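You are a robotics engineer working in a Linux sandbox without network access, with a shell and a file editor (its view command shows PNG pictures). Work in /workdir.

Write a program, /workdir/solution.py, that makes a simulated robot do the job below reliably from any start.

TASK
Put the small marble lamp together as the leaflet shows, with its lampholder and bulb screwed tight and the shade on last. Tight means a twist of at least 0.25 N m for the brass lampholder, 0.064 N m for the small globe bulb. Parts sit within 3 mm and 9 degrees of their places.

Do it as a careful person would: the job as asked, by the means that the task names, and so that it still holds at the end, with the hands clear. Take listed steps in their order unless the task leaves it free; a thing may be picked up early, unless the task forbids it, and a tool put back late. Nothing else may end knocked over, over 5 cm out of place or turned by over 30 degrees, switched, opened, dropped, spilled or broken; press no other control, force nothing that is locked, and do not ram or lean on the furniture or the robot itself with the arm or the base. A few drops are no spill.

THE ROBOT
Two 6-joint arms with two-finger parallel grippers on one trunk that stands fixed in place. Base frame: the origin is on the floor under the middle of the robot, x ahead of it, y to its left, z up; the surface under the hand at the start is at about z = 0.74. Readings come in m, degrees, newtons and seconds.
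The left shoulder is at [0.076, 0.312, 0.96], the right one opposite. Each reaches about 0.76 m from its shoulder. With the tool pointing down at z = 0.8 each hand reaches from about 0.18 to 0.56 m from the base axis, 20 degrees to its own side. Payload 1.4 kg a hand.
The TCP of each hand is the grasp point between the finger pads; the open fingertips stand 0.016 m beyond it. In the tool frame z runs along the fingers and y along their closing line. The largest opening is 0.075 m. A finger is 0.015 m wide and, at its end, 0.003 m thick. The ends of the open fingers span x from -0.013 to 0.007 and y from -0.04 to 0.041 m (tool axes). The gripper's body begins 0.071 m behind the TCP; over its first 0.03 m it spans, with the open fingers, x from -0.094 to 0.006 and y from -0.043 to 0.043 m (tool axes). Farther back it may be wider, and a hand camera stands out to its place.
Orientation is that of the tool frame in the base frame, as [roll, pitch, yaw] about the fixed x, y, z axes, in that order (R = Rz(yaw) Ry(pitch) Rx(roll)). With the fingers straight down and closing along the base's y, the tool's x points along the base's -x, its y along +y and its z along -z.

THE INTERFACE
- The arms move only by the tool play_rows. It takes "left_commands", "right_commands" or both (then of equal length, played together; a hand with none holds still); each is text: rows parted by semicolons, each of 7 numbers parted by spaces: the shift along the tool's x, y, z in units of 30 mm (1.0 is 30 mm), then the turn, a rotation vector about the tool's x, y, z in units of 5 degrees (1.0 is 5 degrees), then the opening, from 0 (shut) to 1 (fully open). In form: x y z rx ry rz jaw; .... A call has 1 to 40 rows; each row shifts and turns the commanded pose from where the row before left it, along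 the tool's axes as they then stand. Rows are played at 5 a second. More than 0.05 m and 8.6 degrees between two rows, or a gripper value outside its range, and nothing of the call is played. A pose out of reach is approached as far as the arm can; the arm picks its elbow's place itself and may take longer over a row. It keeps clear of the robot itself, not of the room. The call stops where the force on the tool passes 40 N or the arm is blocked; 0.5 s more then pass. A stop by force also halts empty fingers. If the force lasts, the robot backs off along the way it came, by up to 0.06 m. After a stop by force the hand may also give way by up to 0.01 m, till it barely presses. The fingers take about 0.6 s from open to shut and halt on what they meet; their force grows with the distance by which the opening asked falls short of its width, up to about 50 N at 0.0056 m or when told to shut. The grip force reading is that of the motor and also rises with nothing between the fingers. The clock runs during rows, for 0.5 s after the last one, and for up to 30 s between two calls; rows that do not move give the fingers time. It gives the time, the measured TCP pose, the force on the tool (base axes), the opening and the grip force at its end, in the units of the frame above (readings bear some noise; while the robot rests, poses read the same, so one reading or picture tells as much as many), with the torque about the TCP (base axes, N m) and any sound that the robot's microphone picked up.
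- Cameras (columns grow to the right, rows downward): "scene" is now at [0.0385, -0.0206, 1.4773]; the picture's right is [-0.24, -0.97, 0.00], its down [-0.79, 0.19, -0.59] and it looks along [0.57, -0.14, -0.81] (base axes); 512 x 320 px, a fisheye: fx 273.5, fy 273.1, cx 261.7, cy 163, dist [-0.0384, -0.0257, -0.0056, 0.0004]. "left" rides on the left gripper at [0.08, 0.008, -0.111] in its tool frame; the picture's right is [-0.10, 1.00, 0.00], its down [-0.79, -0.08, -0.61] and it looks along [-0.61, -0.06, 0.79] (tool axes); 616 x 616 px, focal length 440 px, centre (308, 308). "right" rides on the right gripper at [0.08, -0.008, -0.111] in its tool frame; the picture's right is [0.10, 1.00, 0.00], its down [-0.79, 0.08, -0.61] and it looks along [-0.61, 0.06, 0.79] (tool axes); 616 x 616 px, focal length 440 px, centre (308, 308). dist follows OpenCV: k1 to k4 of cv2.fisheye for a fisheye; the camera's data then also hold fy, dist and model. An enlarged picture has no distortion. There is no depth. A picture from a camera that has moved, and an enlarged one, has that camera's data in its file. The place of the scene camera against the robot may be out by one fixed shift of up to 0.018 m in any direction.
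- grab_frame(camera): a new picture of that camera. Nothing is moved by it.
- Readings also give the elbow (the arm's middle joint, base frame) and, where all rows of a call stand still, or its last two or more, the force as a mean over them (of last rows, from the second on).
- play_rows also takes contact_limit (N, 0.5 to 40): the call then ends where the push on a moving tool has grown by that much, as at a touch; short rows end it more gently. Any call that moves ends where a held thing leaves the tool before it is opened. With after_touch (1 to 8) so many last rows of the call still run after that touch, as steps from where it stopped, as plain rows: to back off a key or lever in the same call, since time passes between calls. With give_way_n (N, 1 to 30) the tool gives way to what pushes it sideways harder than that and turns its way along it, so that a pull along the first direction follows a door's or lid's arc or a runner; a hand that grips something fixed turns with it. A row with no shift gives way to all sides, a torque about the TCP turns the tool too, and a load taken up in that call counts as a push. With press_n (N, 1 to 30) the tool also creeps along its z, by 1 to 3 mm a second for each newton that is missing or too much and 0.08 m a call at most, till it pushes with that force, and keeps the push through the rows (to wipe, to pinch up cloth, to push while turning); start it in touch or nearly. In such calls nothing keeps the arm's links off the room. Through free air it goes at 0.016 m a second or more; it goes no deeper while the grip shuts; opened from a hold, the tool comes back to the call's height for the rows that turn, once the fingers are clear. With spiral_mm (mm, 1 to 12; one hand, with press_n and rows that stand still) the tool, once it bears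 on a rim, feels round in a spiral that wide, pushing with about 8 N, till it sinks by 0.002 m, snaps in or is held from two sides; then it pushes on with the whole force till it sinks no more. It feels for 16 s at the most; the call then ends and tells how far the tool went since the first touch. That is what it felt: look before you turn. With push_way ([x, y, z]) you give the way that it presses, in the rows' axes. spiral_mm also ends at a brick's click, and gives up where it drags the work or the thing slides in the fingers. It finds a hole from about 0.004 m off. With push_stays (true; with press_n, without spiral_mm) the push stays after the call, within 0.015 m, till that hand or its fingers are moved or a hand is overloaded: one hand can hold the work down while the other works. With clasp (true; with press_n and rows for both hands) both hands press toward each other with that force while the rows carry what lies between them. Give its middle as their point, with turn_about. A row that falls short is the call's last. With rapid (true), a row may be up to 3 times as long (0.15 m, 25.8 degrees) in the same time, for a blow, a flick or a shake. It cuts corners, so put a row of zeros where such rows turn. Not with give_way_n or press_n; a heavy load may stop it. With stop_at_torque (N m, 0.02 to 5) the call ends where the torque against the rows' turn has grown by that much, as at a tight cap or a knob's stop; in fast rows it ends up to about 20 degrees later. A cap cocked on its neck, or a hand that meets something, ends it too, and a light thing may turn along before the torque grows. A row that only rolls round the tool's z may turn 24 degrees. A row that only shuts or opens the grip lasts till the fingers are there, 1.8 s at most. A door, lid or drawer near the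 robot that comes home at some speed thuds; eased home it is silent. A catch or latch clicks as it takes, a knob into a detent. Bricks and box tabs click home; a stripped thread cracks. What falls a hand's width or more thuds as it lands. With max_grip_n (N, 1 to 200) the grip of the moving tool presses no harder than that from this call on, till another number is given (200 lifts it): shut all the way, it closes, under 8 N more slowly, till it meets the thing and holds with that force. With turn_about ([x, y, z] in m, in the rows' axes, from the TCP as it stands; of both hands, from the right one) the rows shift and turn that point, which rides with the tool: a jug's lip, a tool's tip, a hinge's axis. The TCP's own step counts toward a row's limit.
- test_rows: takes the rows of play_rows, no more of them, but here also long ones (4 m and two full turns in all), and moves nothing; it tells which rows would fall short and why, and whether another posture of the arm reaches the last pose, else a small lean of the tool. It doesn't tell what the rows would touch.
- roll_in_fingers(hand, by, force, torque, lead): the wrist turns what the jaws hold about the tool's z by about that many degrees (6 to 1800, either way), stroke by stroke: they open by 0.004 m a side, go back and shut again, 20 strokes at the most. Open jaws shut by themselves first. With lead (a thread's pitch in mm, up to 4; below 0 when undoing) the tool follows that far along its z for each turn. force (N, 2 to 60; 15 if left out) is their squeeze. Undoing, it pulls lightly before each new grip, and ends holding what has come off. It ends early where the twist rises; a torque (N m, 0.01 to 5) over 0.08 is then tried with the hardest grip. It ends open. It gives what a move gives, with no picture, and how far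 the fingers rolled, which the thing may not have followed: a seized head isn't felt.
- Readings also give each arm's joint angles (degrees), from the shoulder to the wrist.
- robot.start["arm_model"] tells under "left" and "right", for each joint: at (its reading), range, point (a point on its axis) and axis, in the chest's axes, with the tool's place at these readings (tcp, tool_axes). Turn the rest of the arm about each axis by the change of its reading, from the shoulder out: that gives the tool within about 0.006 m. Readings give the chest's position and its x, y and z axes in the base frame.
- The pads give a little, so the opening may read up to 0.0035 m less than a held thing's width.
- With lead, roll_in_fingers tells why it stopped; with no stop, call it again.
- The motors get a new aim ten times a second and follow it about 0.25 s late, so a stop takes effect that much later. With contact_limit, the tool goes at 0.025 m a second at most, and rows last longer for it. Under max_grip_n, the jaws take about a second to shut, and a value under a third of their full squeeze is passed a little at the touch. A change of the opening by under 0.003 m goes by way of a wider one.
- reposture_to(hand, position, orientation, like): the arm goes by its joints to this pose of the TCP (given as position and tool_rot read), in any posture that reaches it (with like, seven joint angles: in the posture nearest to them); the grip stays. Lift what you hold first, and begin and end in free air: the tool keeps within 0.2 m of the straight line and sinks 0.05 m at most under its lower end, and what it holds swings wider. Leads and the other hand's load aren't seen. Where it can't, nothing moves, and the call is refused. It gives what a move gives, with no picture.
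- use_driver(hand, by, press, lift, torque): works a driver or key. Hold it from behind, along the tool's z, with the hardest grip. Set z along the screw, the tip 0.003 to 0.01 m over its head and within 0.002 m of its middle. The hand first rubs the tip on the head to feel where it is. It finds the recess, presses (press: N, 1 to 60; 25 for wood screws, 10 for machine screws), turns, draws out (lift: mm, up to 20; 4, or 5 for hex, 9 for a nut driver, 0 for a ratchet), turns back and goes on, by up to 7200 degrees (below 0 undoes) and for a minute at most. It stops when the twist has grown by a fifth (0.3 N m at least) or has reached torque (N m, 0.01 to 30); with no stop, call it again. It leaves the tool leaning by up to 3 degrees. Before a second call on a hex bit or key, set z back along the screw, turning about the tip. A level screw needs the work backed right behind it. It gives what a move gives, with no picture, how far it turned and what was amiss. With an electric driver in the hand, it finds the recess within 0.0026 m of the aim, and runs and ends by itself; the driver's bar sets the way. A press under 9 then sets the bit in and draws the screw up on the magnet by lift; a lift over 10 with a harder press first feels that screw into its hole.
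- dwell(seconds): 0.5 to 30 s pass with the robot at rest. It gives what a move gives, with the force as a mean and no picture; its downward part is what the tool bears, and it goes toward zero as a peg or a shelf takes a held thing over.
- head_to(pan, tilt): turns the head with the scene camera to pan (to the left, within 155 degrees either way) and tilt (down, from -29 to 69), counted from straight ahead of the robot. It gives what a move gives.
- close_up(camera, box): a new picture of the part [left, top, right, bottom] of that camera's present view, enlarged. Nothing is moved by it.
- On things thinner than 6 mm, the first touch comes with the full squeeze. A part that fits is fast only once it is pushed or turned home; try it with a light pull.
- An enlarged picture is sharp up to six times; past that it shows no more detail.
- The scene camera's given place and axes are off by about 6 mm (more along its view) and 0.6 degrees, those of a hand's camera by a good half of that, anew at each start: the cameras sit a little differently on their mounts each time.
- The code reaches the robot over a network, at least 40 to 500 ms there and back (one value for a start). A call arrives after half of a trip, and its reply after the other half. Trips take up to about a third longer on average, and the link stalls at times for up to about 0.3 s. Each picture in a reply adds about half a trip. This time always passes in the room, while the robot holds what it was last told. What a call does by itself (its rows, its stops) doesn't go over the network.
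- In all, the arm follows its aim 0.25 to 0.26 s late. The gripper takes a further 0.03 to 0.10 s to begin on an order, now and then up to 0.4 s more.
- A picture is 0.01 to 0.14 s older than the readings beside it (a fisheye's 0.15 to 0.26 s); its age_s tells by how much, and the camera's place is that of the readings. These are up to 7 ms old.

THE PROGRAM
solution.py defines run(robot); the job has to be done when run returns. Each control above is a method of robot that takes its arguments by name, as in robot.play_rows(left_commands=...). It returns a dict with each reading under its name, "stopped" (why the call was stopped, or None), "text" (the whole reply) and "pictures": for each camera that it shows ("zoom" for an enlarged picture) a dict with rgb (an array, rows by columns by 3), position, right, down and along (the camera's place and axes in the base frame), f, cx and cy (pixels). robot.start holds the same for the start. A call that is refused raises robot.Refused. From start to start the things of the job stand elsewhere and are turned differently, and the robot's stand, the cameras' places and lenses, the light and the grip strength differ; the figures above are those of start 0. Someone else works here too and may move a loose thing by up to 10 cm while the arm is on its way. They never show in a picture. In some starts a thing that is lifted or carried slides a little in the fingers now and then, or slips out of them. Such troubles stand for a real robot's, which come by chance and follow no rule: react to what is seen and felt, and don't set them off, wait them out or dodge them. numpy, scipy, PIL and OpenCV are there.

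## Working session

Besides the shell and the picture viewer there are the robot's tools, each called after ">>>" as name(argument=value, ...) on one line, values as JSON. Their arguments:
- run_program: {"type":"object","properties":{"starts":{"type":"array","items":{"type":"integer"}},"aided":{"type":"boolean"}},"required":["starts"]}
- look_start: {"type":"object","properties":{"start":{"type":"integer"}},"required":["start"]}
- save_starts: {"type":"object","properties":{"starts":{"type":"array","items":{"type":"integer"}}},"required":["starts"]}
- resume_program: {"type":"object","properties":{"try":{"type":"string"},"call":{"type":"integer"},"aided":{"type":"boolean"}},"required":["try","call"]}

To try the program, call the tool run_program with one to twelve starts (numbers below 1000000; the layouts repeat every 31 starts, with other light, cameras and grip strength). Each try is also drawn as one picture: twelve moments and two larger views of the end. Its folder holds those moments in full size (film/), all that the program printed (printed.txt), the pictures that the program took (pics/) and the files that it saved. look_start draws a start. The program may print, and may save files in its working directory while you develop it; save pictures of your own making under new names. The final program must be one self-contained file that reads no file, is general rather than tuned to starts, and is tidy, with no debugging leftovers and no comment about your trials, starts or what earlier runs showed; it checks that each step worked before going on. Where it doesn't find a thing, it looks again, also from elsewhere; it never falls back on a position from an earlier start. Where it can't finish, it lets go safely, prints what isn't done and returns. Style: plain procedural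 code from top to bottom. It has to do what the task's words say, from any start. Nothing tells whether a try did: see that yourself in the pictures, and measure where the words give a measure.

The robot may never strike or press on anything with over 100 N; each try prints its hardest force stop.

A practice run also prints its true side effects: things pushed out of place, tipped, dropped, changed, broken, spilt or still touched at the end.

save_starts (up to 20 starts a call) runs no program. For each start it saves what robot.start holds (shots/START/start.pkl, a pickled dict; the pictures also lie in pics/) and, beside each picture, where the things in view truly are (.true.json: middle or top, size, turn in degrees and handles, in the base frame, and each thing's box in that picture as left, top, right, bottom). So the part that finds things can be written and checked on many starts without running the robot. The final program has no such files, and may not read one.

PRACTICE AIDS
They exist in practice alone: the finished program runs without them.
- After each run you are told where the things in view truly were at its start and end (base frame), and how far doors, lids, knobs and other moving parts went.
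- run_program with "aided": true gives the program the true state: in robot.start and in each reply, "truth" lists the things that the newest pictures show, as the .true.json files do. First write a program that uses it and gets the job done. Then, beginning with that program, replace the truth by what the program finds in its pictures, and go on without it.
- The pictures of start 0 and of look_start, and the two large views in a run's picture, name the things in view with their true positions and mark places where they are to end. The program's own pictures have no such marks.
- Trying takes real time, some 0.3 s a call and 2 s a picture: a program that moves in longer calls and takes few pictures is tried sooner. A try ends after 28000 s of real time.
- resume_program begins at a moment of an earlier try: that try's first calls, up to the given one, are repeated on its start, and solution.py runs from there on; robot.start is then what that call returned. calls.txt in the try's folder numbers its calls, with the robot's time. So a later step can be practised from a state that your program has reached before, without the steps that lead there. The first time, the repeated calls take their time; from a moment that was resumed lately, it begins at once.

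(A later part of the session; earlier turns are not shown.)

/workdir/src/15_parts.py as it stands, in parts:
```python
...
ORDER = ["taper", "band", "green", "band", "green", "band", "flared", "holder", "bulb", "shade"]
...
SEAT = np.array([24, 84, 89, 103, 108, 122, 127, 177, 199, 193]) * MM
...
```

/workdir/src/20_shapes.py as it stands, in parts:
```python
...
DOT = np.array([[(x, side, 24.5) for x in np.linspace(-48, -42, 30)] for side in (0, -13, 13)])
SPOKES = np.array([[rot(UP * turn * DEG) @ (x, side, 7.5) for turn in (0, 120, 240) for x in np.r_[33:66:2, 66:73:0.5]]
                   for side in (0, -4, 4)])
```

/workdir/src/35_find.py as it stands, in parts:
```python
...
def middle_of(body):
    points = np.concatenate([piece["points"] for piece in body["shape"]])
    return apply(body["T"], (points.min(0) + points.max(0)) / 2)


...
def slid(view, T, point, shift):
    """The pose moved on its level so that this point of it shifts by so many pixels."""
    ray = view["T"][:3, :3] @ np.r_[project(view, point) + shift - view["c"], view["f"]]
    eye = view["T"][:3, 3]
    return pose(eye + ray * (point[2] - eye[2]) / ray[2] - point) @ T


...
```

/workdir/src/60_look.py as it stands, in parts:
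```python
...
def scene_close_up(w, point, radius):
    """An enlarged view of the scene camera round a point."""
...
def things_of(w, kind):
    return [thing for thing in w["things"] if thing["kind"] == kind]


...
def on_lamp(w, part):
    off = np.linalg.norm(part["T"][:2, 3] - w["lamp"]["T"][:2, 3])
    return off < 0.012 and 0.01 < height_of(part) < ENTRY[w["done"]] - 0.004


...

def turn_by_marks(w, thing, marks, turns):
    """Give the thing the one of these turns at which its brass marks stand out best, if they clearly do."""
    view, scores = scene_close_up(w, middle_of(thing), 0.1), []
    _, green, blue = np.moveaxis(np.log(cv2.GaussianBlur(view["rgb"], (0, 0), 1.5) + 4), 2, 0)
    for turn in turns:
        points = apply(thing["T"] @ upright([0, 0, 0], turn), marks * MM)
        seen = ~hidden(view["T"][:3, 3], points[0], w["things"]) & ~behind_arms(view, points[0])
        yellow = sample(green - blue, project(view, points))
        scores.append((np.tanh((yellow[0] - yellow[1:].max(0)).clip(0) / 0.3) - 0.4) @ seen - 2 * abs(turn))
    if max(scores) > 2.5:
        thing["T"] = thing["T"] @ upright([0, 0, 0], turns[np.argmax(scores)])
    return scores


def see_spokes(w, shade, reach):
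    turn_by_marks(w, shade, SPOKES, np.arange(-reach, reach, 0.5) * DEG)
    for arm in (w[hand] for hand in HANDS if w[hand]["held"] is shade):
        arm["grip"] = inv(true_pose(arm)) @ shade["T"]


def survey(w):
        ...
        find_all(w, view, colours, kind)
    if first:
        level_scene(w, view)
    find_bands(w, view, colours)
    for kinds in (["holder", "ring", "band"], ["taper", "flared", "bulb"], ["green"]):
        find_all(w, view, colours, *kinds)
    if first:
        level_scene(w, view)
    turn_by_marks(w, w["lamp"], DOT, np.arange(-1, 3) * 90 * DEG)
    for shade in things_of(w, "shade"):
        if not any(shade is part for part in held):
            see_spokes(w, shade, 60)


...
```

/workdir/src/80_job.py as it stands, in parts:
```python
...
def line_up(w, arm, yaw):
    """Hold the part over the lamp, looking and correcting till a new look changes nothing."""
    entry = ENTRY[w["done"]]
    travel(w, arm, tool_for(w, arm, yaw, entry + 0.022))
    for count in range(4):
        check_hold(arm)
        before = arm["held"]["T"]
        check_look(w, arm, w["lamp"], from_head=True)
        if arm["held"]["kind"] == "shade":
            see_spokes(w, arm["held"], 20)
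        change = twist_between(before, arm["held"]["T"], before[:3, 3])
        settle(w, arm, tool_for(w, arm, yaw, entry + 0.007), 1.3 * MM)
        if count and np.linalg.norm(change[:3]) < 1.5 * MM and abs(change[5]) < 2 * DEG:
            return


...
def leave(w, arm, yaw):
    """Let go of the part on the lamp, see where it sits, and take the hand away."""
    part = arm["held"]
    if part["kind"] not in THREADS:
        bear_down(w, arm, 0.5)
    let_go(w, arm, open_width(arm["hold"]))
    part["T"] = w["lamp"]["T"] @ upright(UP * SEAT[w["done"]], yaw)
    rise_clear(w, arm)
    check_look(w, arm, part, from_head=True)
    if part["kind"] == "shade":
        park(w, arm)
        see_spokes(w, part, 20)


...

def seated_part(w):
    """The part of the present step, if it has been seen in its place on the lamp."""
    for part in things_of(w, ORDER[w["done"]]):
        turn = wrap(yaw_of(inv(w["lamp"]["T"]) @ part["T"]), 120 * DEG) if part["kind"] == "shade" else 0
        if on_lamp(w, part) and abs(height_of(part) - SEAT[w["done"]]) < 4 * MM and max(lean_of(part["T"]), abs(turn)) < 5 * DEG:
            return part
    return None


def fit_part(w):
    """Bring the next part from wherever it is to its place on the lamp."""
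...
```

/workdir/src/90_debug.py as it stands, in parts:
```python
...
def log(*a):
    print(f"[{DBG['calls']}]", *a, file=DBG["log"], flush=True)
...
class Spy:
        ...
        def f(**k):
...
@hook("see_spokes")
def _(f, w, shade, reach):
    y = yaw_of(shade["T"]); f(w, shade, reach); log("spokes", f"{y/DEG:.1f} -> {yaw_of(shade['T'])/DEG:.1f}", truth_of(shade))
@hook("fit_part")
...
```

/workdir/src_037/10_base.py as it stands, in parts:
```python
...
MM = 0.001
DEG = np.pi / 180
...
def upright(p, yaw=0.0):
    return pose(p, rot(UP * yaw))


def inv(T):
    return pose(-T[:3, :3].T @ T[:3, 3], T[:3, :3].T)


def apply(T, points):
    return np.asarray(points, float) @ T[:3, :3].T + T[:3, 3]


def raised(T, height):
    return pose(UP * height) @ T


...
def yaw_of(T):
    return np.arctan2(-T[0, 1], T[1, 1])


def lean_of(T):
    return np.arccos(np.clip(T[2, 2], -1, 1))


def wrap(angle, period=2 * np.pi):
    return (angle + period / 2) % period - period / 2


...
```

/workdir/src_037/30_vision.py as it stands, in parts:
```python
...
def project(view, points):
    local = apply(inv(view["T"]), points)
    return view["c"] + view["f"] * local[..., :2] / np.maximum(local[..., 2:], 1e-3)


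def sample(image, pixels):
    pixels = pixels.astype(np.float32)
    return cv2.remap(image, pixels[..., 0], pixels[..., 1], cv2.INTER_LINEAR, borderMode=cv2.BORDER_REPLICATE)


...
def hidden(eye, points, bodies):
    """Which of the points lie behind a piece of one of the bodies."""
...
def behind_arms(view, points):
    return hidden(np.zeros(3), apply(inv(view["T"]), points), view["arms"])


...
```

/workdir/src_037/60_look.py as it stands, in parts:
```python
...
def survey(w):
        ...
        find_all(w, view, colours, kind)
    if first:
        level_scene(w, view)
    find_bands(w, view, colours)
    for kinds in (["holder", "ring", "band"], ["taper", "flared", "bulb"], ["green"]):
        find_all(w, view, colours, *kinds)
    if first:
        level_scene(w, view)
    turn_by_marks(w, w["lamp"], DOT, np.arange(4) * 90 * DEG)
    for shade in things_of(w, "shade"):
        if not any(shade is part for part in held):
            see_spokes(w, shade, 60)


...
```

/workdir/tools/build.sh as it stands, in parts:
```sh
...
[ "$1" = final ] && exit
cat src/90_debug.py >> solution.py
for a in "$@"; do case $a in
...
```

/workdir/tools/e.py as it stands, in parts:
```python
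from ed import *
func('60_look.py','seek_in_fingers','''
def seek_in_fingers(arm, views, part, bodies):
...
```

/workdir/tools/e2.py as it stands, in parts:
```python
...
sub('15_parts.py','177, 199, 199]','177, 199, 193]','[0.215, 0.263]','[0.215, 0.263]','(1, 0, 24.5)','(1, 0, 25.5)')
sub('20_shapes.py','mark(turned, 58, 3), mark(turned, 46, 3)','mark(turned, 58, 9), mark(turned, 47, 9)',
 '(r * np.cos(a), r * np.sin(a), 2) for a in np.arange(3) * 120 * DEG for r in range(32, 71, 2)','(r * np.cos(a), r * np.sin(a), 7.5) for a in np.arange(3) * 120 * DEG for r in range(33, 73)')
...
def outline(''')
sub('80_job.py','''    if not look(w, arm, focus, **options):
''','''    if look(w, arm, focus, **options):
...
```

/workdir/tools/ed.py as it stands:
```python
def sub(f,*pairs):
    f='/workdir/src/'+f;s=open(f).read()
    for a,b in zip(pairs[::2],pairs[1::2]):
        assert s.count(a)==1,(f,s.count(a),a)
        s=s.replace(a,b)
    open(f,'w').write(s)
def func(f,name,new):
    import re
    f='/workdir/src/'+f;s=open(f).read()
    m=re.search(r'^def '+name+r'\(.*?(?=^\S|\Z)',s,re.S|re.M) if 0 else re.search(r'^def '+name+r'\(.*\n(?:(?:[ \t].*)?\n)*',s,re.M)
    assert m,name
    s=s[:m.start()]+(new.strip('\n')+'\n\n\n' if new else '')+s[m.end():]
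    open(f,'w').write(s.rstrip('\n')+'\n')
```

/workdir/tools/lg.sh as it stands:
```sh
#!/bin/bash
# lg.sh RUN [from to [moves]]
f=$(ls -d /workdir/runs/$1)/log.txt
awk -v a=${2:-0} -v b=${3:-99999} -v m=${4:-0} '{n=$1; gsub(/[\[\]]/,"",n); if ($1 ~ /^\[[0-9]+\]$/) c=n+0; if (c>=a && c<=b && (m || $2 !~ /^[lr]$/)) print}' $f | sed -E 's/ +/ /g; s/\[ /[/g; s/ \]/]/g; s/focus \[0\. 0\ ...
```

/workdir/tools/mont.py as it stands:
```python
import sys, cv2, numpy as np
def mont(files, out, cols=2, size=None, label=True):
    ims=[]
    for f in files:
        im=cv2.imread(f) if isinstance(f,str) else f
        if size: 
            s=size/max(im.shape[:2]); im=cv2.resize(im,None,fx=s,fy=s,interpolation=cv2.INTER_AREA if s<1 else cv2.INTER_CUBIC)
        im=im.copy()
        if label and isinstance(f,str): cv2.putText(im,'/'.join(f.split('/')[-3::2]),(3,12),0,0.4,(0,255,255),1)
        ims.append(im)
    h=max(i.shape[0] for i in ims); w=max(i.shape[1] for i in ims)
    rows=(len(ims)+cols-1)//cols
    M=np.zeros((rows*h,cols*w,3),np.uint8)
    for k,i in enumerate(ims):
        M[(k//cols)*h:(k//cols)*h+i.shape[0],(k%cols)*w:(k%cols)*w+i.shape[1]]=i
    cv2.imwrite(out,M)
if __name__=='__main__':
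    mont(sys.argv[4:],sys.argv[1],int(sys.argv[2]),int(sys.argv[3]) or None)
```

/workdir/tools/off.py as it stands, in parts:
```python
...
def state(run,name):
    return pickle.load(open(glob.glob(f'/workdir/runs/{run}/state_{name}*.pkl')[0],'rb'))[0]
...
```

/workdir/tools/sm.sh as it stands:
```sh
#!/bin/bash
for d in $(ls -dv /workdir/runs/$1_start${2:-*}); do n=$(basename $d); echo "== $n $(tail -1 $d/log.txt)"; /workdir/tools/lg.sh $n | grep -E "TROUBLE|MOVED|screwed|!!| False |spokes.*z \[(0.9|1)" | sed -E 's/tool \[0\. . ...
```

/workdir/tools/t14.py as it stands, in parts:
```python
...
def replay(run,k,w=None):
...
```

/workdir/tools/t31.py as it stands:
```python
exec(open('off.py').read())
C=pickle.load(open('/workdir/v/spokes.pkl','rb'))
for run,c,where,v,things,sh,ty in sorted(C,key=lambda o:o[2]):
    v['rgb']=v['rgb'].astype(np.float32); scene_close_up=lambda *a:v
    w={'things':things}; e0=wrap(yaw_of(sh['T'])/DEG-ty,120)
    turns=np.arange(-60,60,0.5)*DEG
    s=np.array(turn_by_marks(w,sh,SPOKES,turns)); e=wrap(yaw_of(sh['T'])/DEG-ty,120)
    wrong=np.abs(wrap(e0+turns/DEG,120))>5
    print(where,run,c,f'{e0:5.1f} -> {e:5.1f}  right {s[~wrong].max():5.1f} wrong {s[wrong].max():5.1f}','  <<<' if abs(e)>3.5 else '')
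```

```bash
cd /workdir/tools; cat > t32.py <<'EOF'
exec(open('off.py').read())
C=pickle.load(open('/workdir/v/spokes.pkl','rb')); ims=[]
for run,c,where,v,things,sh,ty in C:
    if (run[-7:].strip('_'),c) not in [('start40',798),('start7',833),('start8',706),('start44',700),('start35',678),('start31',711)]: continue
    v['rgb']=v['rgb'].astype(np.float32)
    e0=wrap(yaw_of(sh['T'])/DEG-ty,120)
    P=apply(sh['T']@upright([0,0,0],-e0*DEG),SPOKES*MM)
    seen = ~hidden(v["T"][:3, 3], P[0], things) & ~behind_arms(v, P[0])
    _, green, blue = np.moveaxis(np.log(cv2.GaussianBlur(v["rgb"], (0, 0), 1.5) + 4), 2, 0)
    y=sample(green-blue,project(v,P)); print(run,c,np.linalg.norm(SPOKES[0][seen,:2],axis=1).round(1),(y[0]-y[1:].max(0))[seen].round(2),v['rgb'].shape)
    im=cv2.resize(v['rgb'][...,::-1].astype(np.uint8),None,fx=3,fy=3,interpolation=cv2.INTER_CUBIC)
    px=(project(v,P)+.5)*3-.5
    for k in range(3):
        for (a,b),s in zip(px[k],seen): cv2.circle(im,(int(a),int(b)),1,(0,0,255) if s else (255,0,0),-1)
    far=px[0][P[0][:,0].argmax()].astype(int)
    ims.append(im[far[1]-120:far[1]+300,far[0]-210:far[0]+210])
mont(ims,'/workdir/v/a.png',3)
EOF
python3 t32.py
```

```text
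031_start7 833 [68.  68.5 69.  69.5 70.  70.5] [-0.01  0.    0.03  0.08  0.16  0.25] (512, 512, 3)
031_start8 706 [68.  68.5 69.  69.5 70.  70.5] [-0.04 -0.04 -0.    0.06  0.14  0.24] (512, 512, 3)
038_start31 711 [66.  66.5 67.  67.5 68.  68.5 69.  69.5 70.  70.5] [-0.01  0.01  0.06  0.14  0.24  0.31  0.36  0.38  0.38  0.37] (512, 512, 3)
038_start40 798 [66.  66.5 67.  67.5 68.  68.5 69.  69.5 70.  70.5] [-0.02 -0.04 -0.06 -0.08 -0.08 -0.05 -0.    0.08  0.17  0.25] (512, 512, 3)
038_start44 700 [67.5 68.  68.5 69.  69.5 70.  70.5] [-0.01 -0.02 -0.02 -0.02 -0.02 -0.    0.04] (512, 512, 3)
038_start35 678 [33.  35.  37.  39.  41.  43.  45.  47.  49.  51.  53.  55.  57.  59.  61.  63.  65.  66.  66.5 67.  67.5 68.  68.5 69.  69.5 70.  70.5] [ 0.18  0.22  0.05  0.04  0.05  0.04  0.01 -0.01 -0.05 -0.17 -0.27 -0.36 -0.38 -0.37 -0.3  -0.11 -0.02 -0.02 -0.02 -0.02 -0.03 -0.03 -0.04 -0.06 -0.07 -0.09 -0.11] (512, 512, 3)
```

View /workdir/v/a.png

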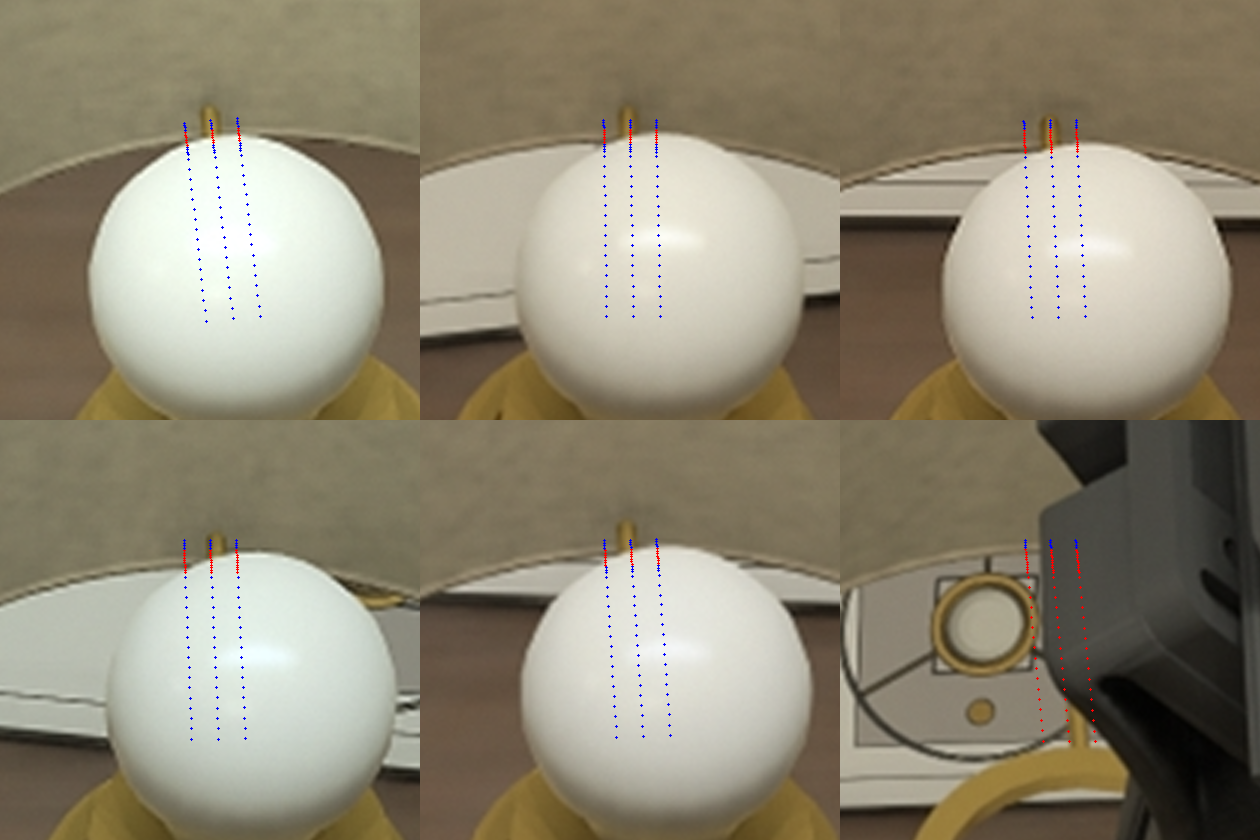

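```bash
cd /workdir/tools; python3 - <<'EOF'
from ed import *
sub('60_look.py','''        seen = ~hidden(view["T"][:3, 3], points[0], w["things"]) & ~behind_arms(view, points[0])''','''        seen = ~hidden(eye, 0.99 * points[0] + 0.01 * eye, w["things"]) & ~behind_arms(view, points[0])''',
'''    for turn in turns:
        points = apply(thing["T"] @ upright([0, 0, 0], turn), marks * MM)''','''    eye = view["T"][:3, 3]
    for turn in turns:
        points = apply(thing["T"] @ upright([0, 0, 0], turn), marks * MM)''','/ 0.3) - 0.4)','/ 0.3) - 0.25)')
sub('20_shapes.py','(x, side, 7.5)','(x, side, 8)','np.r_[33:66:2, 66:73:0.5]','np.r_[33:70:2, 70:74.5:0.4]')
EOF
python3 t31.py | awk '{k=$1 $2; n[k]++; if (n[k]<=2) print}' | pr -2 -t -w 160
```

```text
held 031_start10 717  -9.2 ->  -9.2  right  -2.2 wrong	-2.1   <<<		lamp 031_start7 833  -7.2 ->   0.3  right   2.8 wrong  -6.4
held 031_start10 724  -7.1 ->  -7.1  right  -2.7 wrong	-2.1   <<<		lamp 031_start7 842   0.7 ->   0.7  right   2.3 wrong  -6.3
held 031_start12 688  -4.4 ->  -0.4  right  14.4 wrong	-2.7			lamp 031_start8 706   0.1 ->   0.6  right   3.1 wrong  -6.1
held 031_start12 692   0.2 ->	0.2  right  15.7 wrong	-2.9			lamp 033_start1 734  -1.8 ->   0.2  right   3.7 wrong  -6.6
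held 031_start2 689  -7.8 ->  -7.8  right  -3.3 wrong  -1.7   <<<		lamp 033_start11 702  -0.7 ->  -0.2  right   6.8 wrong	-6.9
held 031_start2 694  -7.1 ->  -7.1  right  -2.4 wrong  -1.7   <<<		lamp 033_start2 711  -0.7 ->  -0.2  right   8.3 wrong  -6.8
held 031_start5 730  -4.7 ->  -0.2  right  15.6 wrong  -2.7			lamp 033_start3 763  -0.8 ->  -0.3  right   6.0 wrong  -6.8
held 031_start5 735  -0.0 ->  -0.0  right  -1.1 wrong  -2.4			lamp 038_start31 711  -1.0 ->  -1.0  right   1.5 wrong	-6.2
held 031_start6 792 -10.8 ->  -0.3  right  16.2 wrong  -2.8			lamp 038_start35 705  20.1 ->  -0.4  right   8.5 wrong	-8.2
held 031_start6 797   0.0 ->   0.0  right  -1.8 wrong  -2.6			lamp 038_start35 714  -0.3 ->  -0.3  right   8.8 wrong	-8.6
held 031_start7 748  -7.1 ->  -7.1  right  -2.4 wrong  -2.6   <<<		lamp 038_start40 798  -1.2 ->  -1.2  right   1.0 wrong	-6.1
held 031_start7 753  -7.6 ->  -7.6  right  -2.3 wrong  -2.6   <<<		lamp 038_start40 807 -22.1 -> -22.1  right   0.9 wrong	-6.4   <<<
held 031_start8 680  -6.2 ->   0.8  right   7.4 wrong  -2.4			lamp 038_start44 700  -0.5 ->  -0.5  right   1.5 wrong	-5.9
held 031_start8 685   0.6 ->   0.6  right  -2.4 wrong  -2.9			table 031_start0 12   0.0 ->  -0.5  right  12.8 wrong -11.0
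held 033_start1 699  -2.5 ->  -2.5  right  -3.3 wrong  -1.7			table 031_start1 13  -1.5 ->  -0.5  right   9.2 wrong -10.9
held 033_start1 704  -2.3 ->  -2.3  right  -3.6 wrong  -1.6			table 031_start10 13  -1.2 ->  -0.2  right   5.1 wrong -11.1
held 033_start11 672  -8.7 ->	0.3  right  14.4 wrong	-2.8			table 031_start11 12  -1.6 ->  -1.6  right   2.2 wrong -11.3
held 033_start11 678  -0.4 ->	0.6  right  16.0 wrong	-2.9			table 031_start12 12   0.5 ->	0.5  right  10.8 wrong -11.1
held 033_start2 674  -2.7 ->  -2.7  right  -2.1 wrong  -1.5			table 031_start14 12   0.2 ->  -0.3  right   7.9 wrong -12.3
held 033_start2 679  -1.1 ->  -1.1  right  -2.0 wrong  -1.7			table 031_start2 12  -0.9 ->  -0.9  right  18.6 wrong -11.4
held 033_start3 733  -4.6 ->  -0.6  right  15.7 wrong  -2.7			table 031_start3 12   0.9 ->   0.4  right   9.2 wrong -10.9
held 033_start3 738  -0.2 ->  -0.2  right  15.2 wrong  -2.9			table 031_start5 13   0.7 ->   1.2  right   5.8 wrong -10.7
held 038_start31 662  -1.3 ->  -1.3  right  -2.6 wrong	-2.4			table 031_start6 12  -1.2 ->  -0.7  right   4.4 wrong -11.1
held 038_start31 668   0.1 ->	0.1  right  -2.6 wrong	-2.9			table 031_start7 13  -1.3 ->  -0.8  right  15.5 wrong -11.5
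held 038_start35 673  -3.0 ->  -0.5  right  17.5 wrong	-3.8			table 031_start8 12  -0.1 ->  -0.1  right  16.7 wrong -11.5
held 038_start35 678  -0.2 ->  -0.2  right  -5.2 wrong	-2.4			table 033_start0 12   0.2 ->  -0.3  right  12.4 wrong -11.1
held 038_start40 758  -9.1 ->  -0.1  right  12.2 wrong	-2.7			table 033_start1 13  -0.9 ->  -0.4  right   9.2 wrong -11.0
held 038_start40 763   0.0 ->	0.0  right  -2.4 wrong	-2.9			table 033_start11 12  -1.1 ->  -1.1  right   2.1 wrong -11.3
held 038_start44 664  -1.3 ->  -1.3  right  -2.5 wrong	-2.4			table 033_start14 12   0.3 ->  -0.2  right   8.6 wrong -12.1
held 038_start44 669  -1.2 ->  -1.2  right  -2.6 wrong	-2.4			table 033_start2 12  -0.9 ->  -0.9  right  19.5 wrong -11.5
lamp 031_start10 750  -7.8 ->  -0.8  right   3.5 wrong	-6.0			table 033_start3 12   1.0 ->   0.5  right   9.3 wrong -11.0
lamp 031_start10 759   0.1 ->  -0.9  right   5.1 wrong	-6.9			table 038_start31 12   0.3 ->	0.3  right  11.8 wrong -10.9
lamp 031_start12 713  -0.4 ->	0.1  right   4.6 wrong	-6.6			table 038_start35 13  -2.1 ->  -2.1  right   7.0 wrong -10.5
lamp 031_start2 715  -7.1 ->  -0.6  right   9.1 wrong  -7.3			table 038_start40 13  -0.9 ->  -0.4  right   5.6 wrong -10.9
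lamp 031_start2 724  -1.1 ->  -0.6  right   9.9 wrong  -6.1			table 038_start44 13   0.7 ->	0.7  right  10.3 wrong -11.0
lamp 031_start5 764  -1.0 ->   0.5  right   5.7 wrong  -6.6			table 038_start45 12   0.4 ->  -0.1  right  11.4 wrong -12.4
lamp 031_start6 821  -0.8 ->   0.7  right   9.4 wrong  -7.0			table 038_start46 13   0.4 ->	0.4  right   6.5 wrong -11.0
```

```bash
cd /workdir/tools; python3 - <<'EOF'
from ed import *
sub('60_look.py','''    if max(scores) > 2.5:
        thing["T"] = thing["T"] @ upright([0, 0, 0], turns[np.argmax(scores)])
''','''    best = turns[np.argmax(scores)]
    if max(scores) > np.array(scores)[np.abs(wrap(turns - best, 120 * DEG)) > 6 * DEG].max() + 4:
        thing["T"] = thing["T"] @ upright([0, 0, 0], best)
''',' @ seen - 2 * abs(turn))',' @ seen)')
EOF
python3 t31.py | grep -c .;  python3 t31.py | grep "<<<"; cat t14.py
```

```text
111
held 031_start10 717  -9.2 ->  -9.2  right  -2.0 wrong  -1.7   <<<
held 031_start10 724  -7.1 ->  -7.1  right  -2.5 wrong  -1.7   <<<
held 031_start10 729  -7.4 ->  -7.4  right  -2.2 wrong  -1.7   <<<
held 031_start2 689  -7.8 ->  -7.8  right  -3.1 wrong  -1.5   <<<
held 031_start2 694  -7.1 ->  -7.1  right  -2.2 wrong  -1.5   <<<
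held 031_start7 748  -7.1 ->  -7.1  right  -2.0 wrong  -2.2   <<<
held 031_start7 753  -7.6 ->  -7.6  right  -1.9 wrong  -2.2   <<<
held 031_start7 757  -6.6 ->  -6.6  right  -1.9 wrong  -2.2   <<<
held 031_start7 761  -6.6 ->  -6.6  right  -2.0 wrong  -2.2   <<<
held 031_start7 802  -6.4 ->  -6.4  right  -2.5 wrong  -2.0   <<<
held 031_start7 809  -6.4 ->  -6.4  right  -2.5 wrong  -2.0   <<<
held 031_start7 812  -6.5 ->  -6.5  right  -2.4 wrong  -1.9   <<<
held 038_start35 682  18.1 ->  18.1  right  -1.0 wrong  -0.5   <<<
exec(open('off.py').read())
import time; ims=[]
def replay(run,k,w=None):
    fs=survey_pics(run)[k]; it=iter(fs+[fs[-1]]*3)
    class R:
        def close_up(s,**k): return {'pictures':{'zoom':loadpic(next(it))}}
        def grab_frame(s,**k): return {'pictures':{'scene':loadpic(next(it))}}
    if w is None:
        w=state(run,'*_0'); w.update(things=[],scene=np.eye(4),tried=[],lamp={'shape':SHAPES['foot']})
        for h in HANDS: w[h].update(calibrated=False,read=pose([0.17,0.56*SIDE[h],0.98],tool_axes(50*DEG*SIDE[h],20*DEG)))
    w['robot']=R(); w['troubles']=[]
    global table_view
    TV=globals().setdefault('TV0',table_view)
    def table_view(w): w['tv']=TV(w); return w['tv']
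    t=time.time();survey(w)
    print(run,f'{time.time()-t:.0f}s',len(w['things']),' '.join(f"{t['kind'][:3]}{t.get('likeness',0):.2f}" for t in w['things'] if t['kind']!='band'))
    return w
if __name__=='__main__' and len(sys.argv)>1:
    for d in sorted(glob.glob(f'../runs/{sys.argv[1]}_start*')):
        w=replay(os.path.basename(d),0); ims.append(cv2.resize(draw(w["tv"],w["things"]),None,fx=.4,fy=.4,interpolation=cv2.INTER_AREA))
    ims+=[ims[0]*0]*(-len(ims)%3); cv2.imwrite("../v/a.png",np.vstack([np.hstack(ims[i:i+3]) for i in range(0,len(ims),3)]))
```

```bash
cd /workdir/tools; python3 - <<'EOF'
from ed import *
func('60_look.py','turn_by_marks','''
def turn_by_marks(w, thing, marks, turns):
    """Give the thing the one of these turns at which its brass marks stand out, if one clearly does."""
    view, scores = scene_close_up(w, middle_of(thing), 0.1), np.zeros(len(turns))
    _, green, blue = np.moveaxis(np.log(cv2.GaussianBlur(view["rgb"], (0, 0), 1.5) + 4), 2, 0)
    for k, turn in enumerate(turns):
        eye, points = view["T"][:3, 3], apply(thing["T"] @ upright([0, 0, 0], turn), marks * MM)
        seen = ~hidden(eye, 0.99 * points[0] + 0.01 * eye, w["things"]) & ~behind_arms(view, points[0])
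        yellow = sample(green - blue, project(view, points))
        scores[k] = (np.tanh((yellow[0] - yellow[1:].max(0)).clip(0) / 0.3) - 0.25) @ seen
    best = turns[scores.argmax()]
    if scores.max() > scores[np.abs(wrap(turns - best, 120 * DEG)) > 6 * DEG].max() + 4:
        thing["T"] = thing["T"] @ upright([0, 0, 0], best)
''')
sub('60_look.py','def see_spokes(w, shade, reach):','def see_spokes(w, shade):','np.arange(-reach, reach, 0.5)','np.arange(-60, 60, 0.5)','see_spokes(w, shade, 60)','see_spokes(w, shade)','np.arange(-1, 3) * 90','np.arange(4) * 90')
sub('80_job.py','see_spokes(w, arm["held"], 20)','see_spokes(w, arm["held"])','see_spokes(w, part, 20)','see_spokes(w, part)')
sub('90_debug.py','def _(f, w, shade, reach):','def _(f, w, shade):','f(w, shade, reach);','f(w, shade);')
func('80_job.py','seated_part','''
def seated_part(w):
    """The part of the present step, if it has been seen in its place on the lamp."""
    for part in things_of(w, ORDER[w["done"]]):
        off = inv(raised(w["lamp"]["T"], SEAT[w["done"]])) @ part["T"]
        turned_right = part["kind"] != "shade" or abs(wrap(yaw_of(off), 120 * DEG)) < 6.5 * DEG
        if on_lamp(w, part) and abs(off[2, 3]) < 4 * MM and lean_of(off) < 4 * DEG and turned_right:
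            return part
    return None
''')
EOF
cat > t33.py <<'EOF'
sys_argv=[]
exec(open('t14.py').read().split("if __name__")[0])
for d in sorted(glob.glob('../runs/03[18]_start*')):
    run=os.path.basename(d); w0=state(run,'*_0'); w=replay(run,0)
    print('    foot',round(wrap(yaw_of(w['lamp']['T'])-yaw_of(w0['lamp']['T']))/DEG,1),'shade',round(wrap(yaw_of(things_of(w,'shade')[0]['T'])-yaw_of(things_of(w0,'shade')[0]['T']),120*DEG)/DEG,1))
EOF
python3 t33.py | paste - - | cut -c1-190; cd ..; tools/build.sh
```

```text
031_start0 4s 14 lea0.75 foo0.72 sha0.84 tra0.42 hol0.84 rin0.63 tap0.81 fla0.67 bul0.62 gre0.75 gre0.73	    foot -0.0 shade -0.5
031_start1 4s 14 lea0.73 foo0.75 sha0.76 tra0.51 hol0.89 rin0.61 bul0.88 tap0.87 fla0.59 gre0.72 gre0.66	    foot 0.0 shade 0.9
031_start10 5s 14 lea0.81 foo0.77 sha0.87 tra0.45 hol0.91 rin0.55 bul0.92 tap0.83 fla0.63 gre0.76 gre0.72	    foot -0.0 shade 1.0
031_start11 4s 14 lea0.86 foo0.56 sha0.62 tra0.38 hol0.83 rin0.66 fla0.64 bul0.63 tap0.61 gre0.74 gre0.67	    foot -0.0 shade 1.0
031_start12 4s 14 lea0.83 foo0.55 sha0.55 tra0.45 hol0.85 rin0.67 fla0.80 bul0.67 tap0.63 gre0.71 gre0.70	    foot 0.0 shade -0.1
031_start14 6s 14 lea0.64 foo0.68 sha0.61 tra0.45 hol0.84 rin0.71 tap0.83 fla0.72 bul0.61 gre0.74 gre0.71	    foot 0.0 shade -0.5
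031_start2 5s 14 lea0.65 foo0.70 sha0.63 tra0.45 hol0.90 rin0.49 tap0.82 fla0.63 bul0.60 gre0.72 gre0.63	    foot -0.0 shade -0.2
031_start3 5s 14 lea0.55 foo0.51 sha0.53 tra0.49 hol0.77 rin0.59 tap0.91 fla0.70 bul0.62 gre0.81 gre0.74	    foot 0.0 shade -0.5
031_start5 4s 14 lea0.69 foo0.71 sha0.69 tra0.48 hol0.85 rin0.69 tap0.87 bul0.67 fla0.57 gre0.77 gre0.72	    foot -0.0 shade 0.5
031_start6 6s 14 lea0.67 foo0.66 sha0.65 tra0.39 hol0.86 rin0.66 bul0.67 tap0.62 fla0.57 gre0.71 gre0.66	    foot -0.0 shade 0.6
031_start7 5s 14 lea0.81 foo0.44 sha0.72 tra0.35 hol0.90 rin0.66 tap0.77 bul0.66 fla0.60 gre0.73 gre0.66	    foot -0.0 shade 0.5
031_start8 4s 14 lea0.86 foo0.56 sha0.61 tra0.35 hol0.89 rin0.67 tap0.72 bul0.56 fla0.53 gre0.69 gre0.67	    foot -0.0 shade -0.1
038_start31 4s 14 lea0.64 foo0.74 sha0.67 tra0.49 hol0.83 rin0.62 tap0.75 fla0.63 bul0.61 gre0.78 gre0.74	    foot -0.0 shade 0.0
038_start35 4s 14 lea0.77 foo0.74 sha0.81 tra0.46 hol0.88 rin0.69 tap0.80 fla0.64 bul0.59 gre0.76 gre0.71	    foot -0.0 shade 0.3
038_start40 4s 14 lea0.87 foo0.51 sha0.62 tra0.54 hol0.90 rin0.66 tap0.81 fla0.66 bul0.63 gre0.73 gre0.64	    foot 0.0 shade 0.5
038_start44 4s 14 lea0.61 foo0.70 sha0.70 tra0.52 hol0.90 rin0.67 tap0.82 bul0.61 fla0.51 gre0.70 gre0.70	    foot 0.0 shade 0.0
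038_start45 5s 14 lea0.73 foo0.66 sha0.56 tra0.45 hol0.85 rin0.72 tap0.80 fla0.76 bul0.61 gre0.77 gre0.72	    foot -0.0 shade -0.7
038_start46 5s 14 lea0.74 foo0.76 sha0.52 tra0.52 hol0.84 rin0.67 bul0.81 tap0.79 fla0.62 gre0.75 gre0.66	    foot 0.0 shade -0.0
```

>>> run_program(starts=[35,45,46,33,38,41], aided=true)

```text
start 35: the program ran to its end; ended at 932 s after 733 calls; force stops 0; side effects: none; picture: runs/039_start35/film.png
truly, at the start (base frame, m): tall marble taper middle [0.346, 0.059, 0.77], turned 69.0 degrees; brass band middle [0.44, 0.265, 0.757], turned -90.0 degrees; brass band middle [0.44, 0.195, 0.757], turned -90.0 degrees; brass band middle [0.44, 0.125, 0.757], turned -90.0 degrees; green marble block middle [0.328, 0.244, 0.747], turned -40.0 degrees; green marble block middle [0.303, 0.17, 0.747], turned -29.0 degrees; flared marble block middle [0.281, -0.31, 0.765], turned -69.0 degrees; small linen lampshade middle [0.434, -0.281, 0.785], turned -32.0 degrees; brass lampholder middle [0.263, -0.218, 0.759], turned 64.0 degrees; small globe bulb middle [0.53, -0.456, 0.772], turned -118.0 degrees; marble lamp foot middle [0.355, -0.08, 0.835], turned -90.0 degrees; leaflet middle [0.67, 0.019, 0.873], turned -87.0 degrees
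truly, at the end (base frame, m): tall marble taper middle [0.355, -0.08, 0.794], turned 90.0 degrees; green marble block middle [0.355, -0.08, 0.855], turned -179.0 degrees; flared marble block middle [0.355, -0.08, 0.892], turned 89.0 degrees; small linen lampshade middle [0.355, -0.08, 0.978], turned 30.0 degrees; brass lampholder middle [0.355, -0.08, 0.936], turned 4.0 degrees; small globe bulb middle [0.355, -0.08, 0.971], turned -12.0 degrees; model shelf middle [0.305, 0.905, 0.757], turned 0.0 degrees
After 4 of 10 parts: the green isn't where it should be.
The lamp is put together.

start 45: the program ran to its end; ended at 1219 s after 889 calls; force stops 3, the hardest at 46 N; side effects: none; picture: runs/039_start45/film.png
truly, at the start (base frame, m): tall marble taper middle [0.357, 0.012, 0.77], turned 121.0 degrees; brass band middle [0.44, 0.215, 0.757], turned -90.0 degrees; brass band middle [0.44, 0.145, 0.757], turned -90.0 degrees; brass band middle [0.44, 0.075, 0.757], turned -90.0 degrees; green marble block middle [0.39, 0.316, 0.747], turned -39.0 degrees; green marble block middle [0.274, 0.116, 0.747], turned 88.0 degrees; flared marble block middle [0.47, -0.084, 0.765], turned 58.0 degrees; small linen lampshade middle [0.29, -0.342, 0.785], turned -107.0 degrees; brass lampholder middle [0.21, -0.183, 0.759], turned 132.0 degrees; small globe bulb middle [0.471, -0.468, 0.772], turned 138.0 degrees; marble lamp foot middle [0.355, -0.13, 0.835], turned -90.0 degrees; leaflet middle [0.656, 0.006, 0.873], turned -81.0 degrees
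truly, at the end (base frame, m): tall marble taper middle [0.355, -0.13, 0.794], turned 89.0 degrees; brass band middle [0.355, -0.13, 0.826], turned 1.0 degrees; flared marble block middle [0.355, -0.13, 0.892], turned 90.0 degrees; small linen lampshade middle [0.357, -0.13, 0.978], turned 29.0 degrees; brass lampholder middle [0.355, -0.13, 0.936], turned 135.0 degrees; small globe bulb middle [0.355, -0.13, 0.971], turned 170.0 degrees; model shelf middle [0.305, 0.855, 0.757], turned 0.0 degrees; model end panel middle [0.43, 0.838, 0.782], turned -180.0 degrees
After 1 of 10 parts: the left arm stopped: stopped in row 14 (left hand): the held thing left the tool; the commanded pose is now the measured one.
After 7 of 10 parts: the right arm has no free way.
After 7 of 10 parts: the right arm has no free way.
After 7 of 10 parts: the right arm has no free way.
After 7 of 10 parts: the right arm stopped: stopped in row 2 (right hand): the force on the tool passed its limit at 44 N (the readings are from after the stop); the commanded pose is now the measured one.
After 7 of 10 parts: the right arm stopped: stopped in row 2 (right hand): the force on the tool passed its limit at 46 N (the readings are from after the stop); the commanded pose is now the measured one.
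After 7 of 10 parts: the right arm stopped: stopped in row 2 (right hand): the force on the tool passed its limit at 46 N (the readings are from after the stop); the commanded pose is now the measured one.
After 7 of 10 parts: the right arm has no free way.
After 8 of 10 parts: the bulb isn't where it should be.
The lamp is put together.

start 46: the program ran to its end; ended at 1213 s after 818 calls; force stops 0; side effects: none; picture: runs/039_start46/film.png
truly, at the start (base frame, m): tall marble taper middle [0.389, 0.455, 0.77], turned -42.0 degrees; brass band middle [0.44, 0.315, 0.757], turned -90.0 degrees; brass band middle [0.44, 0.245, 0.757], turned -90.0 degrees; brass band middle [0.44, 0.175, 0.757], turned -90.0 degrees; green marble block middle [0.306, 0.228, 0.747], turned -160.0 degrees; green marble block middle [0.511, 0.063, 0.747], turned -115.0 degrees; flared marble block middle [0.221, -0.028, 0.765], turned 107.0 degrees; small linen lampshade middle [0.464, -0.434, 0.785], turned 100.0 degrees; brass lampholder middle [0.21, -0.223, 0.759], turned 4.0 degrees; small globe bulb middle [0.386, -0.162, 0.772], turned 179.0 degrees; marble lamp foot middle [0.355, -0.03, 0.835], turned -90.0 degrees; leaflet middle [0.681, -0.084, 0.873], turned -83.0 degrees
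truly, at the end (base frame, m): tall marble taper middle [0.355, -0.031, 0.794], turned -90.0 degrees; flared marble block middle [0.355, -0.03, 0.892], turned -180.0 degrees; small linen lampshade middle [0.354, -0.029, 0.978], turned -92.0 degrees; brass lampholder middle [0.355, -0.03, 0.936], turned -137.0 degrees; small globe bulb middle [0.355, -0.03, 0.971], turned -106.0 degrees
After 7 of 10 parts: the holder isn't where it should be.
After 7 of 10 parts: the right arm has no free way.
The lamp is put together.

start 33: the program ran to its end; ended at 940 s after 703 calls; force stops 0; side effects: none; picture: runs/039_start33/film.png
truly, at the start (base frame, m): tall marble taper middle [0.481, 0.138, 0.77], turned 177.0 degrees; brass band middle [0.44, 0.415, 0.757], turned -90.0 degrees; brass band middle [0.44, 0.345, 0.757], turned -90.0 degrees; brass band middle [0.44, 0.275, 0.757], turned -90.0 degrees; green marble block middle [0.347, 0.279, 0.747], turned -68.0 degrees; flared marble block middle [0.281, -0.109, 0.765], turned -50.0 degrees; small linen lampshade middle [0.499, -0.316, 0.785], turned -65.0 degrees; brass lampholder middle [0.402, -0.098, 0.759], turned 101.0 degrees; small globe bulb middle [0.229, -0.225, 0.772], turned 150.0 degrees; marble lamp foot middle [0.355, 0.07, 0.835], turned -90.0 degrees; leaflet middle [0.661, 0.055, 0.873], turned -90.0 degrees
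truly, at the end (base frame, m): tall marble taper middle [0.355, 0.07, 0.794], turned -180.0 degrees; flared marble block middle [0.355, 0.07, 0.892], turned 0.0 degrees; small linen lampshade middle [0.357, 0.07, 0.978], turned 31.0 degrees; brass lampholder middle [0.355, 0.07, 0.936], turned 16.0 degrees; small globe bulb middle [0.355, 0.07, 0.971], turned -151.0 degrees
The lamp is put together.

start 38: the program ran to its end; ended at 941 s after 741 calls; force stops 0; side effects: none; picture: runs/039_start38/film.png
truly, at the start (base frame, m): tall marble taper middle [0.346, 0.366, 0.77], turned 23.0 degrees; brass band middle [0.54, 0.365, 0.757], turned -90.0 degrees; brass band middle [0.54, 0.295, 0.757], turned -90.0 degrees; brass band middle [0.54, 0.225, 0.757], turned -90.0 degrees; green marble block middle [0.399, 0.21, 0.747], turned 102.0 degrees; green marble block middle [0.45, 0.346, 0.747], turned 168.0 degrees; flared marble block middle [0.326, 0.17, 0.765], turned -46.0 degrees; small linen lampshade middle [0.476, -0.218, 0.785], turned 93.0 degrees; brass lampholder middle [0.331, -0.05, 0.759], turned -4.0 degrees; small globe bulb middle [0.314, -0.17, 0.772], turned -56.0 degrees; marble lamp foot middle [0.455, 0.02, 0.835], turned -90.0 degrees
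truly, at the end (base frame, m): tall marble taper middle [0.455, 0.02, 0.794], turned 0.0 degrees; brass band middle [0.455, 0.02, 0.826], turned -180.0 degrees; brass band middle [0.455, 0.02, 0.845], turned -180.0 degrees; green marble block middle [0.455, 0.02, 0.855], turned 89.0 degrees; green marble block middle [0.455, 0.02, 0.836], turned 90.0 degrees; flared marble block middle [0.456, 0.02, 0.892], turned 180.0 degrees; small linen lampshade middle [0.455, 0.022, 0.978], turned 150.0 degrees; brass lampholder middle [0.455, 0.02, 0.936], turned 87.0 degrees; small globe bulb middle [0.455, 0.02, 0.971], turned 74.0 degrees
The lamp is put together.

start 41: the program ran to its end; ended at 1057 s after 784 calls; force stops 0; side effects: none; picture: runs/039_start41/film.png
truly, at the start (base frame, m): tall marble taper middle [0.264, 0.313, 0.77], turned -133.0 degrees; brass band middle [0.49, 0.315, 0.757], turned -90.0 degrees; brass band middle [0.49, 0.245, 0.757], turned -90.0 degrees; brass band middle [0.49, 0.175, 0.757], turned -90.0 degrees; green marble block middle [0.387, 0.22, 0.747], turned -102.0 degrees; green marble block middle [0.284, 0.229, 0.747], turned 97.0 degrees; flared marble block middle [0.273, 0.017, 0.765], turned 124.0 degrees; small linen lampshade middle [0.567, -0.385, 0.785], turned -165.0 degrees; brass lampholder middle [0.329, -0.188, 0.759], turned 41.0 degrees; small globe bulb middle [0.262, -0.102, 0.772], turned 48.0 degrees; marble lamp foot middle [0.405, -0.03, 0.835], turned -90.0 degrees
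truly, at the end (base frame, m): tall marble taper middle [0.405, -0.03, 0.794], turned -90.0 degrees; brass band middle [0.405, -0.03, 0.826], turned 180.0 degrees; brass band middle [0.405, -0.03, 0.864], turned 179.0 degrees; green marble block middle [0.405, -0.03, 0.855], turned 179.0 degrees; green marble block middle [0.405, -0.03, 0.836], turned 89.0 degrees; small linen lampshade middle [0.405, -0.03, 0.978], turned -88.0 degrees; brass lampholder middle [0.405, -0.03, 0.936], turned 1.0 degrees; small globe bulb middle [0.405, -0.03, 0.971], turned 16.0 degrees
After 7 of 10 parts: the right arm stopped: stopped in row 2 (right hand): the held thing left the tool; the commanded pose is now the measured one.
The lamp is put together.
```

```bash
cd /workdir; cp -r src src_039; tools/sm.sh 039 "*" 170
```

```text
== 039_start33 [703] real 1524 cpu 41 routes 4
[505] screwed 103 median 0.08 last [0.07 0.18 0.32 0.13 0.17 0.25 0.4 0.44]
[646] screwed 74 median 0.055 last [0.01 0.05 0.08 0.05 0.13 0.15 0.5 0.29]
[665] spokes 121.7 -> 121.7 TRUE yaw 34.0 tilt 1 z [1.024 1.117] 
[670] spokes 119.5 -> 119.5 TRUE yaw 31.0 tilt 1 z [1.007 1.101] 
[703] spokes 119.3 -> 120.3 TRUE yaw 31.0 tilt 0 z [0.933 1.023] 
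== 039_start35 [733] real 1579 cpu 47 routes 5
[205] look right green False [green 0.28/127] 
[207] look right green False [green 0.29/127] 
[207] TROUBLE the green isnt where it should be [take check_look]
[546] screwed 114 median 0.08 last [0.26 0.35 0.32 0.37 0.35 0.34 0.59 0.41]
[688] screwed 73 median 0.06 last [0.08 0.05 0.07 0.04 0.09 0.13 0.25 0.37]
[706] spokes 120.5 -> 123.0 TRUE yaw 33.0 tilt 1 z [1.025 1.117] 
[710] spokes 120.6 -> 120.6 TRUE yaw 30.0 tilt 1 z [1.008 1.101] 
[733] spokes 118.7 -> 120.2 TRUE yaw 30.0 tilt 0 z [0.933 1.023] 
== 039_start38 [741] real 1581 cpu 45 routes 4
[529] screwed 106 median 0.08499999999999999 last [0.19 0.21 0.46 0.27 0.57 0.35 0.4 0.54]
[689] screwed 75 median 0.06 last [0.01 0.03 0.04 0.15 0.1 0.14 0.25 0.28]
[709] spokes 0.2 -> 0.2 TRUE yaw 150.0 tilt 2 z [1.026 1.122] 
[714] spokes 0.1 -> 0.1 TRUE yaw 150.0 tilt 1 z [1.01 1.102] 
[741] spokes 0.4 -> -0.1 TRUE yaw 150.0 tilt 0 z [0.933 1.023] 
== 039_start41 [784] real 1619 cpu 45 routes 3
[62] ** MOVED tall marble taper [0.38 0.109 0.77] -45.0 0
[405] !! play_rows stopped in row 2 right hand: the held thing left the tool
[405] screwed 6 median 0.09 last [0.11 0.07 0.08 0.13 0.08 0.1]
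[405] TROUBLE the right arm stopped: stopped in row 2 right hand: the held thing left the tool
[583] screwed 100 median 0.07 last [0.18 0.23 0.19 0.28 0.49 0.34 0.44 0.46]
[732] screwed 73 median 0.05 last [0.04 0.04 0.04 0.07 0.0 0.1 0.25 0.27]
[756] spokes 120.9 -> 120.9 TRUE yaw -87.0 tilt 2 z [1.025 1.121] 
[760] spokes 120.3 -> 120.3 TRUE yaw -88.0 tilt 1 z [1.009 1.101] 
[784] spokes 118.9 -> 122.4 TRUE yaw -88.0 tilt 0 z [0.933 1.023] 
== 039_start45 [889] real 1922 cpu 117 routes 12
[89] !! play_rows stopped in row 14 left hand: the held thing left the tool
[89] TROUBLE the left arm stopped: stopped in row 14 left hand: the held thing left the tool
[94] ** MOVED brass band [0.501 0.141 0.742] -90.0 0
[352] TROUBLE the right arm has no free way [take travel route]
[391] ** MOVED small linen lampshade [0.291 -0.339 0.79] -106.0 4
[395] !! play_rows stopped in row 2 right hand: the force on the tool passed its limit at 44 N the readings are from after the stop
[395] TROUBLE the right arm stopped: stopped in row 2 right hand: the force on the tool passed its limit at 44 N the readings are from after the stop
[396] !! play_rows None stops so far: 1 the hardest at 44 N
[400] ** MOVED small linen lampshade [0.292 -0.347 0.785] -106.0 0
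[409] !! play_rows None stops so far: 1 the hardest at 44 N
[411] ** MOVED small linen lampshade [0.293 -0.344 0.79] -106.0 4
[414] !! play_rows None stops so far: 1 the hardest at 44 N
[415] !! play_rows stopped in row 2 right hand: the force on the tool passed its limit at 46 N the readings are from after the stop
[415] TROUBLE the right arm stopped: stopped in row 2 right hand: the force on the tool passed its limit at 46 N the readings are from after the stop
[416] !! play_rows None stops so far: 2 the hardest at 46 N
[435] !! play_rows stopped in row 2 right hand: the force on the tool passed its limit at 46 N the readings are from after the stop
[435] TROUBLE the right arm stopped: stopped in row 2 right hand: the force on the tool passed its limit at 46 N the readings are from after the stop
[436] !! play_rows None stops so far: 3 the hardest at 46 N
[440] ** MOVED small linen lampshade [0.298 -0.356 0.785] -101.0 0
[449] !! play_rows None stops so far: 3 the hardest at 46 N
[469] TROUBLE the right arm has no free way [put_down travel route]
[470] !! play_rows None stops so far: 3 the hardest at 46 N
[500] ** MOVED brass lampholder [0.282 0.033 0.759] 143.0 0
[503] !! play_rows None stops so far: 3 the hardest at 46 N
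[678] screwed 100 median 0.07 last [0.07 0.1 0.13 0.17 0.3 0.1 0.51 0.51]
[679] !! play_rows None stops so far: 3 the hardest at 46 N
[685] ** MOVED small globe bulb [0.394 -0.56 0.756] 140.0 71
[685] look right bulb False [bulb 0.01/110] tool [-0. 0. -0. 0. 0. 0.] focus [0. 0. -0. 0.] TRUE yaw 140.0 tilt 71 z [0.727 0.785] 
[686] !! play_rows None stops so far: 3 the hardest at 46 N
[687] look right bulb False [bulb 0.02/109] 
[687] TROUBLE the bulb isnt where it should be [take check_look]
[688] !! play_rows None stops so far: 3 the hardest at 46 N
[840] screwed 73 median 0.06 last [0.03 0.05 0.04 0.04 0.12 0.03 0.43 0.4]
[841] !! play_rows None stops so far: 3 the hardest at 46 N
[861] spokes 122.8 -> 122.8 TRUE yaw 31.0 tilt 0 z [1.025 1.116] 
[862] !! play_rows None stops so far: 3 the hardest at 46 N
[865] spokes 120.0 -> 120.0 TRUE yaw 29.0 tilt 1 z [1.008 1.101] 
[866] !! play_rows None stops so far: 3 the hardest at 46 N
[889] spokes 120.3 -> 119.3 TRUE yaw 29.0 tilt 0 z [0.933 1.023] 
== 039_start46 [818] real 1792 cpu 90 routes 5
[312] ** MOVED flared marble block [0.281 0.157 0.765] 164.0 0
[378] ** MOVED brass lampholder [0.205 -0.176 0.759] -72.0 0
[378] look left holder False [holder 0.02/240] 
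[380] look left holder False [holder 0.03/240] 
[380] TROUBLE the holder isnt where it should be [take check_look]
[403] TROUBLE the right arm has no free way [put_down travel route]
[431] ** MOVED brass lampholder [0.28 -0.199 0.759] -128.0 0
[617] screwed 102 median 0.08 last [-0.02 0.15 0.08 0.41 0.29 0.23 0.42 0.39]
[763] screwed 73 median 0.06 last [0.05 0.04 0.05 0.06 0.03 0.13 0.33 0.34]
[784] spokes 121.0 -> 121.0 TRUE yaw -90.0 tilt 0 z [1.025 1.117] 
[789] spokes 121.4 -> 121.4 TRUE yaw -91.0 tilt 1 z [1.009 1.102] 
[793] spokes 120.4 -> 120.4 TRUE yaw -92.0 tilt 1 z [1.01 1.104] 
[818] spokes 119.9 -> 119.4 TRUE yaw -92.0 tilt 0 z [0.933 1.023] 
```

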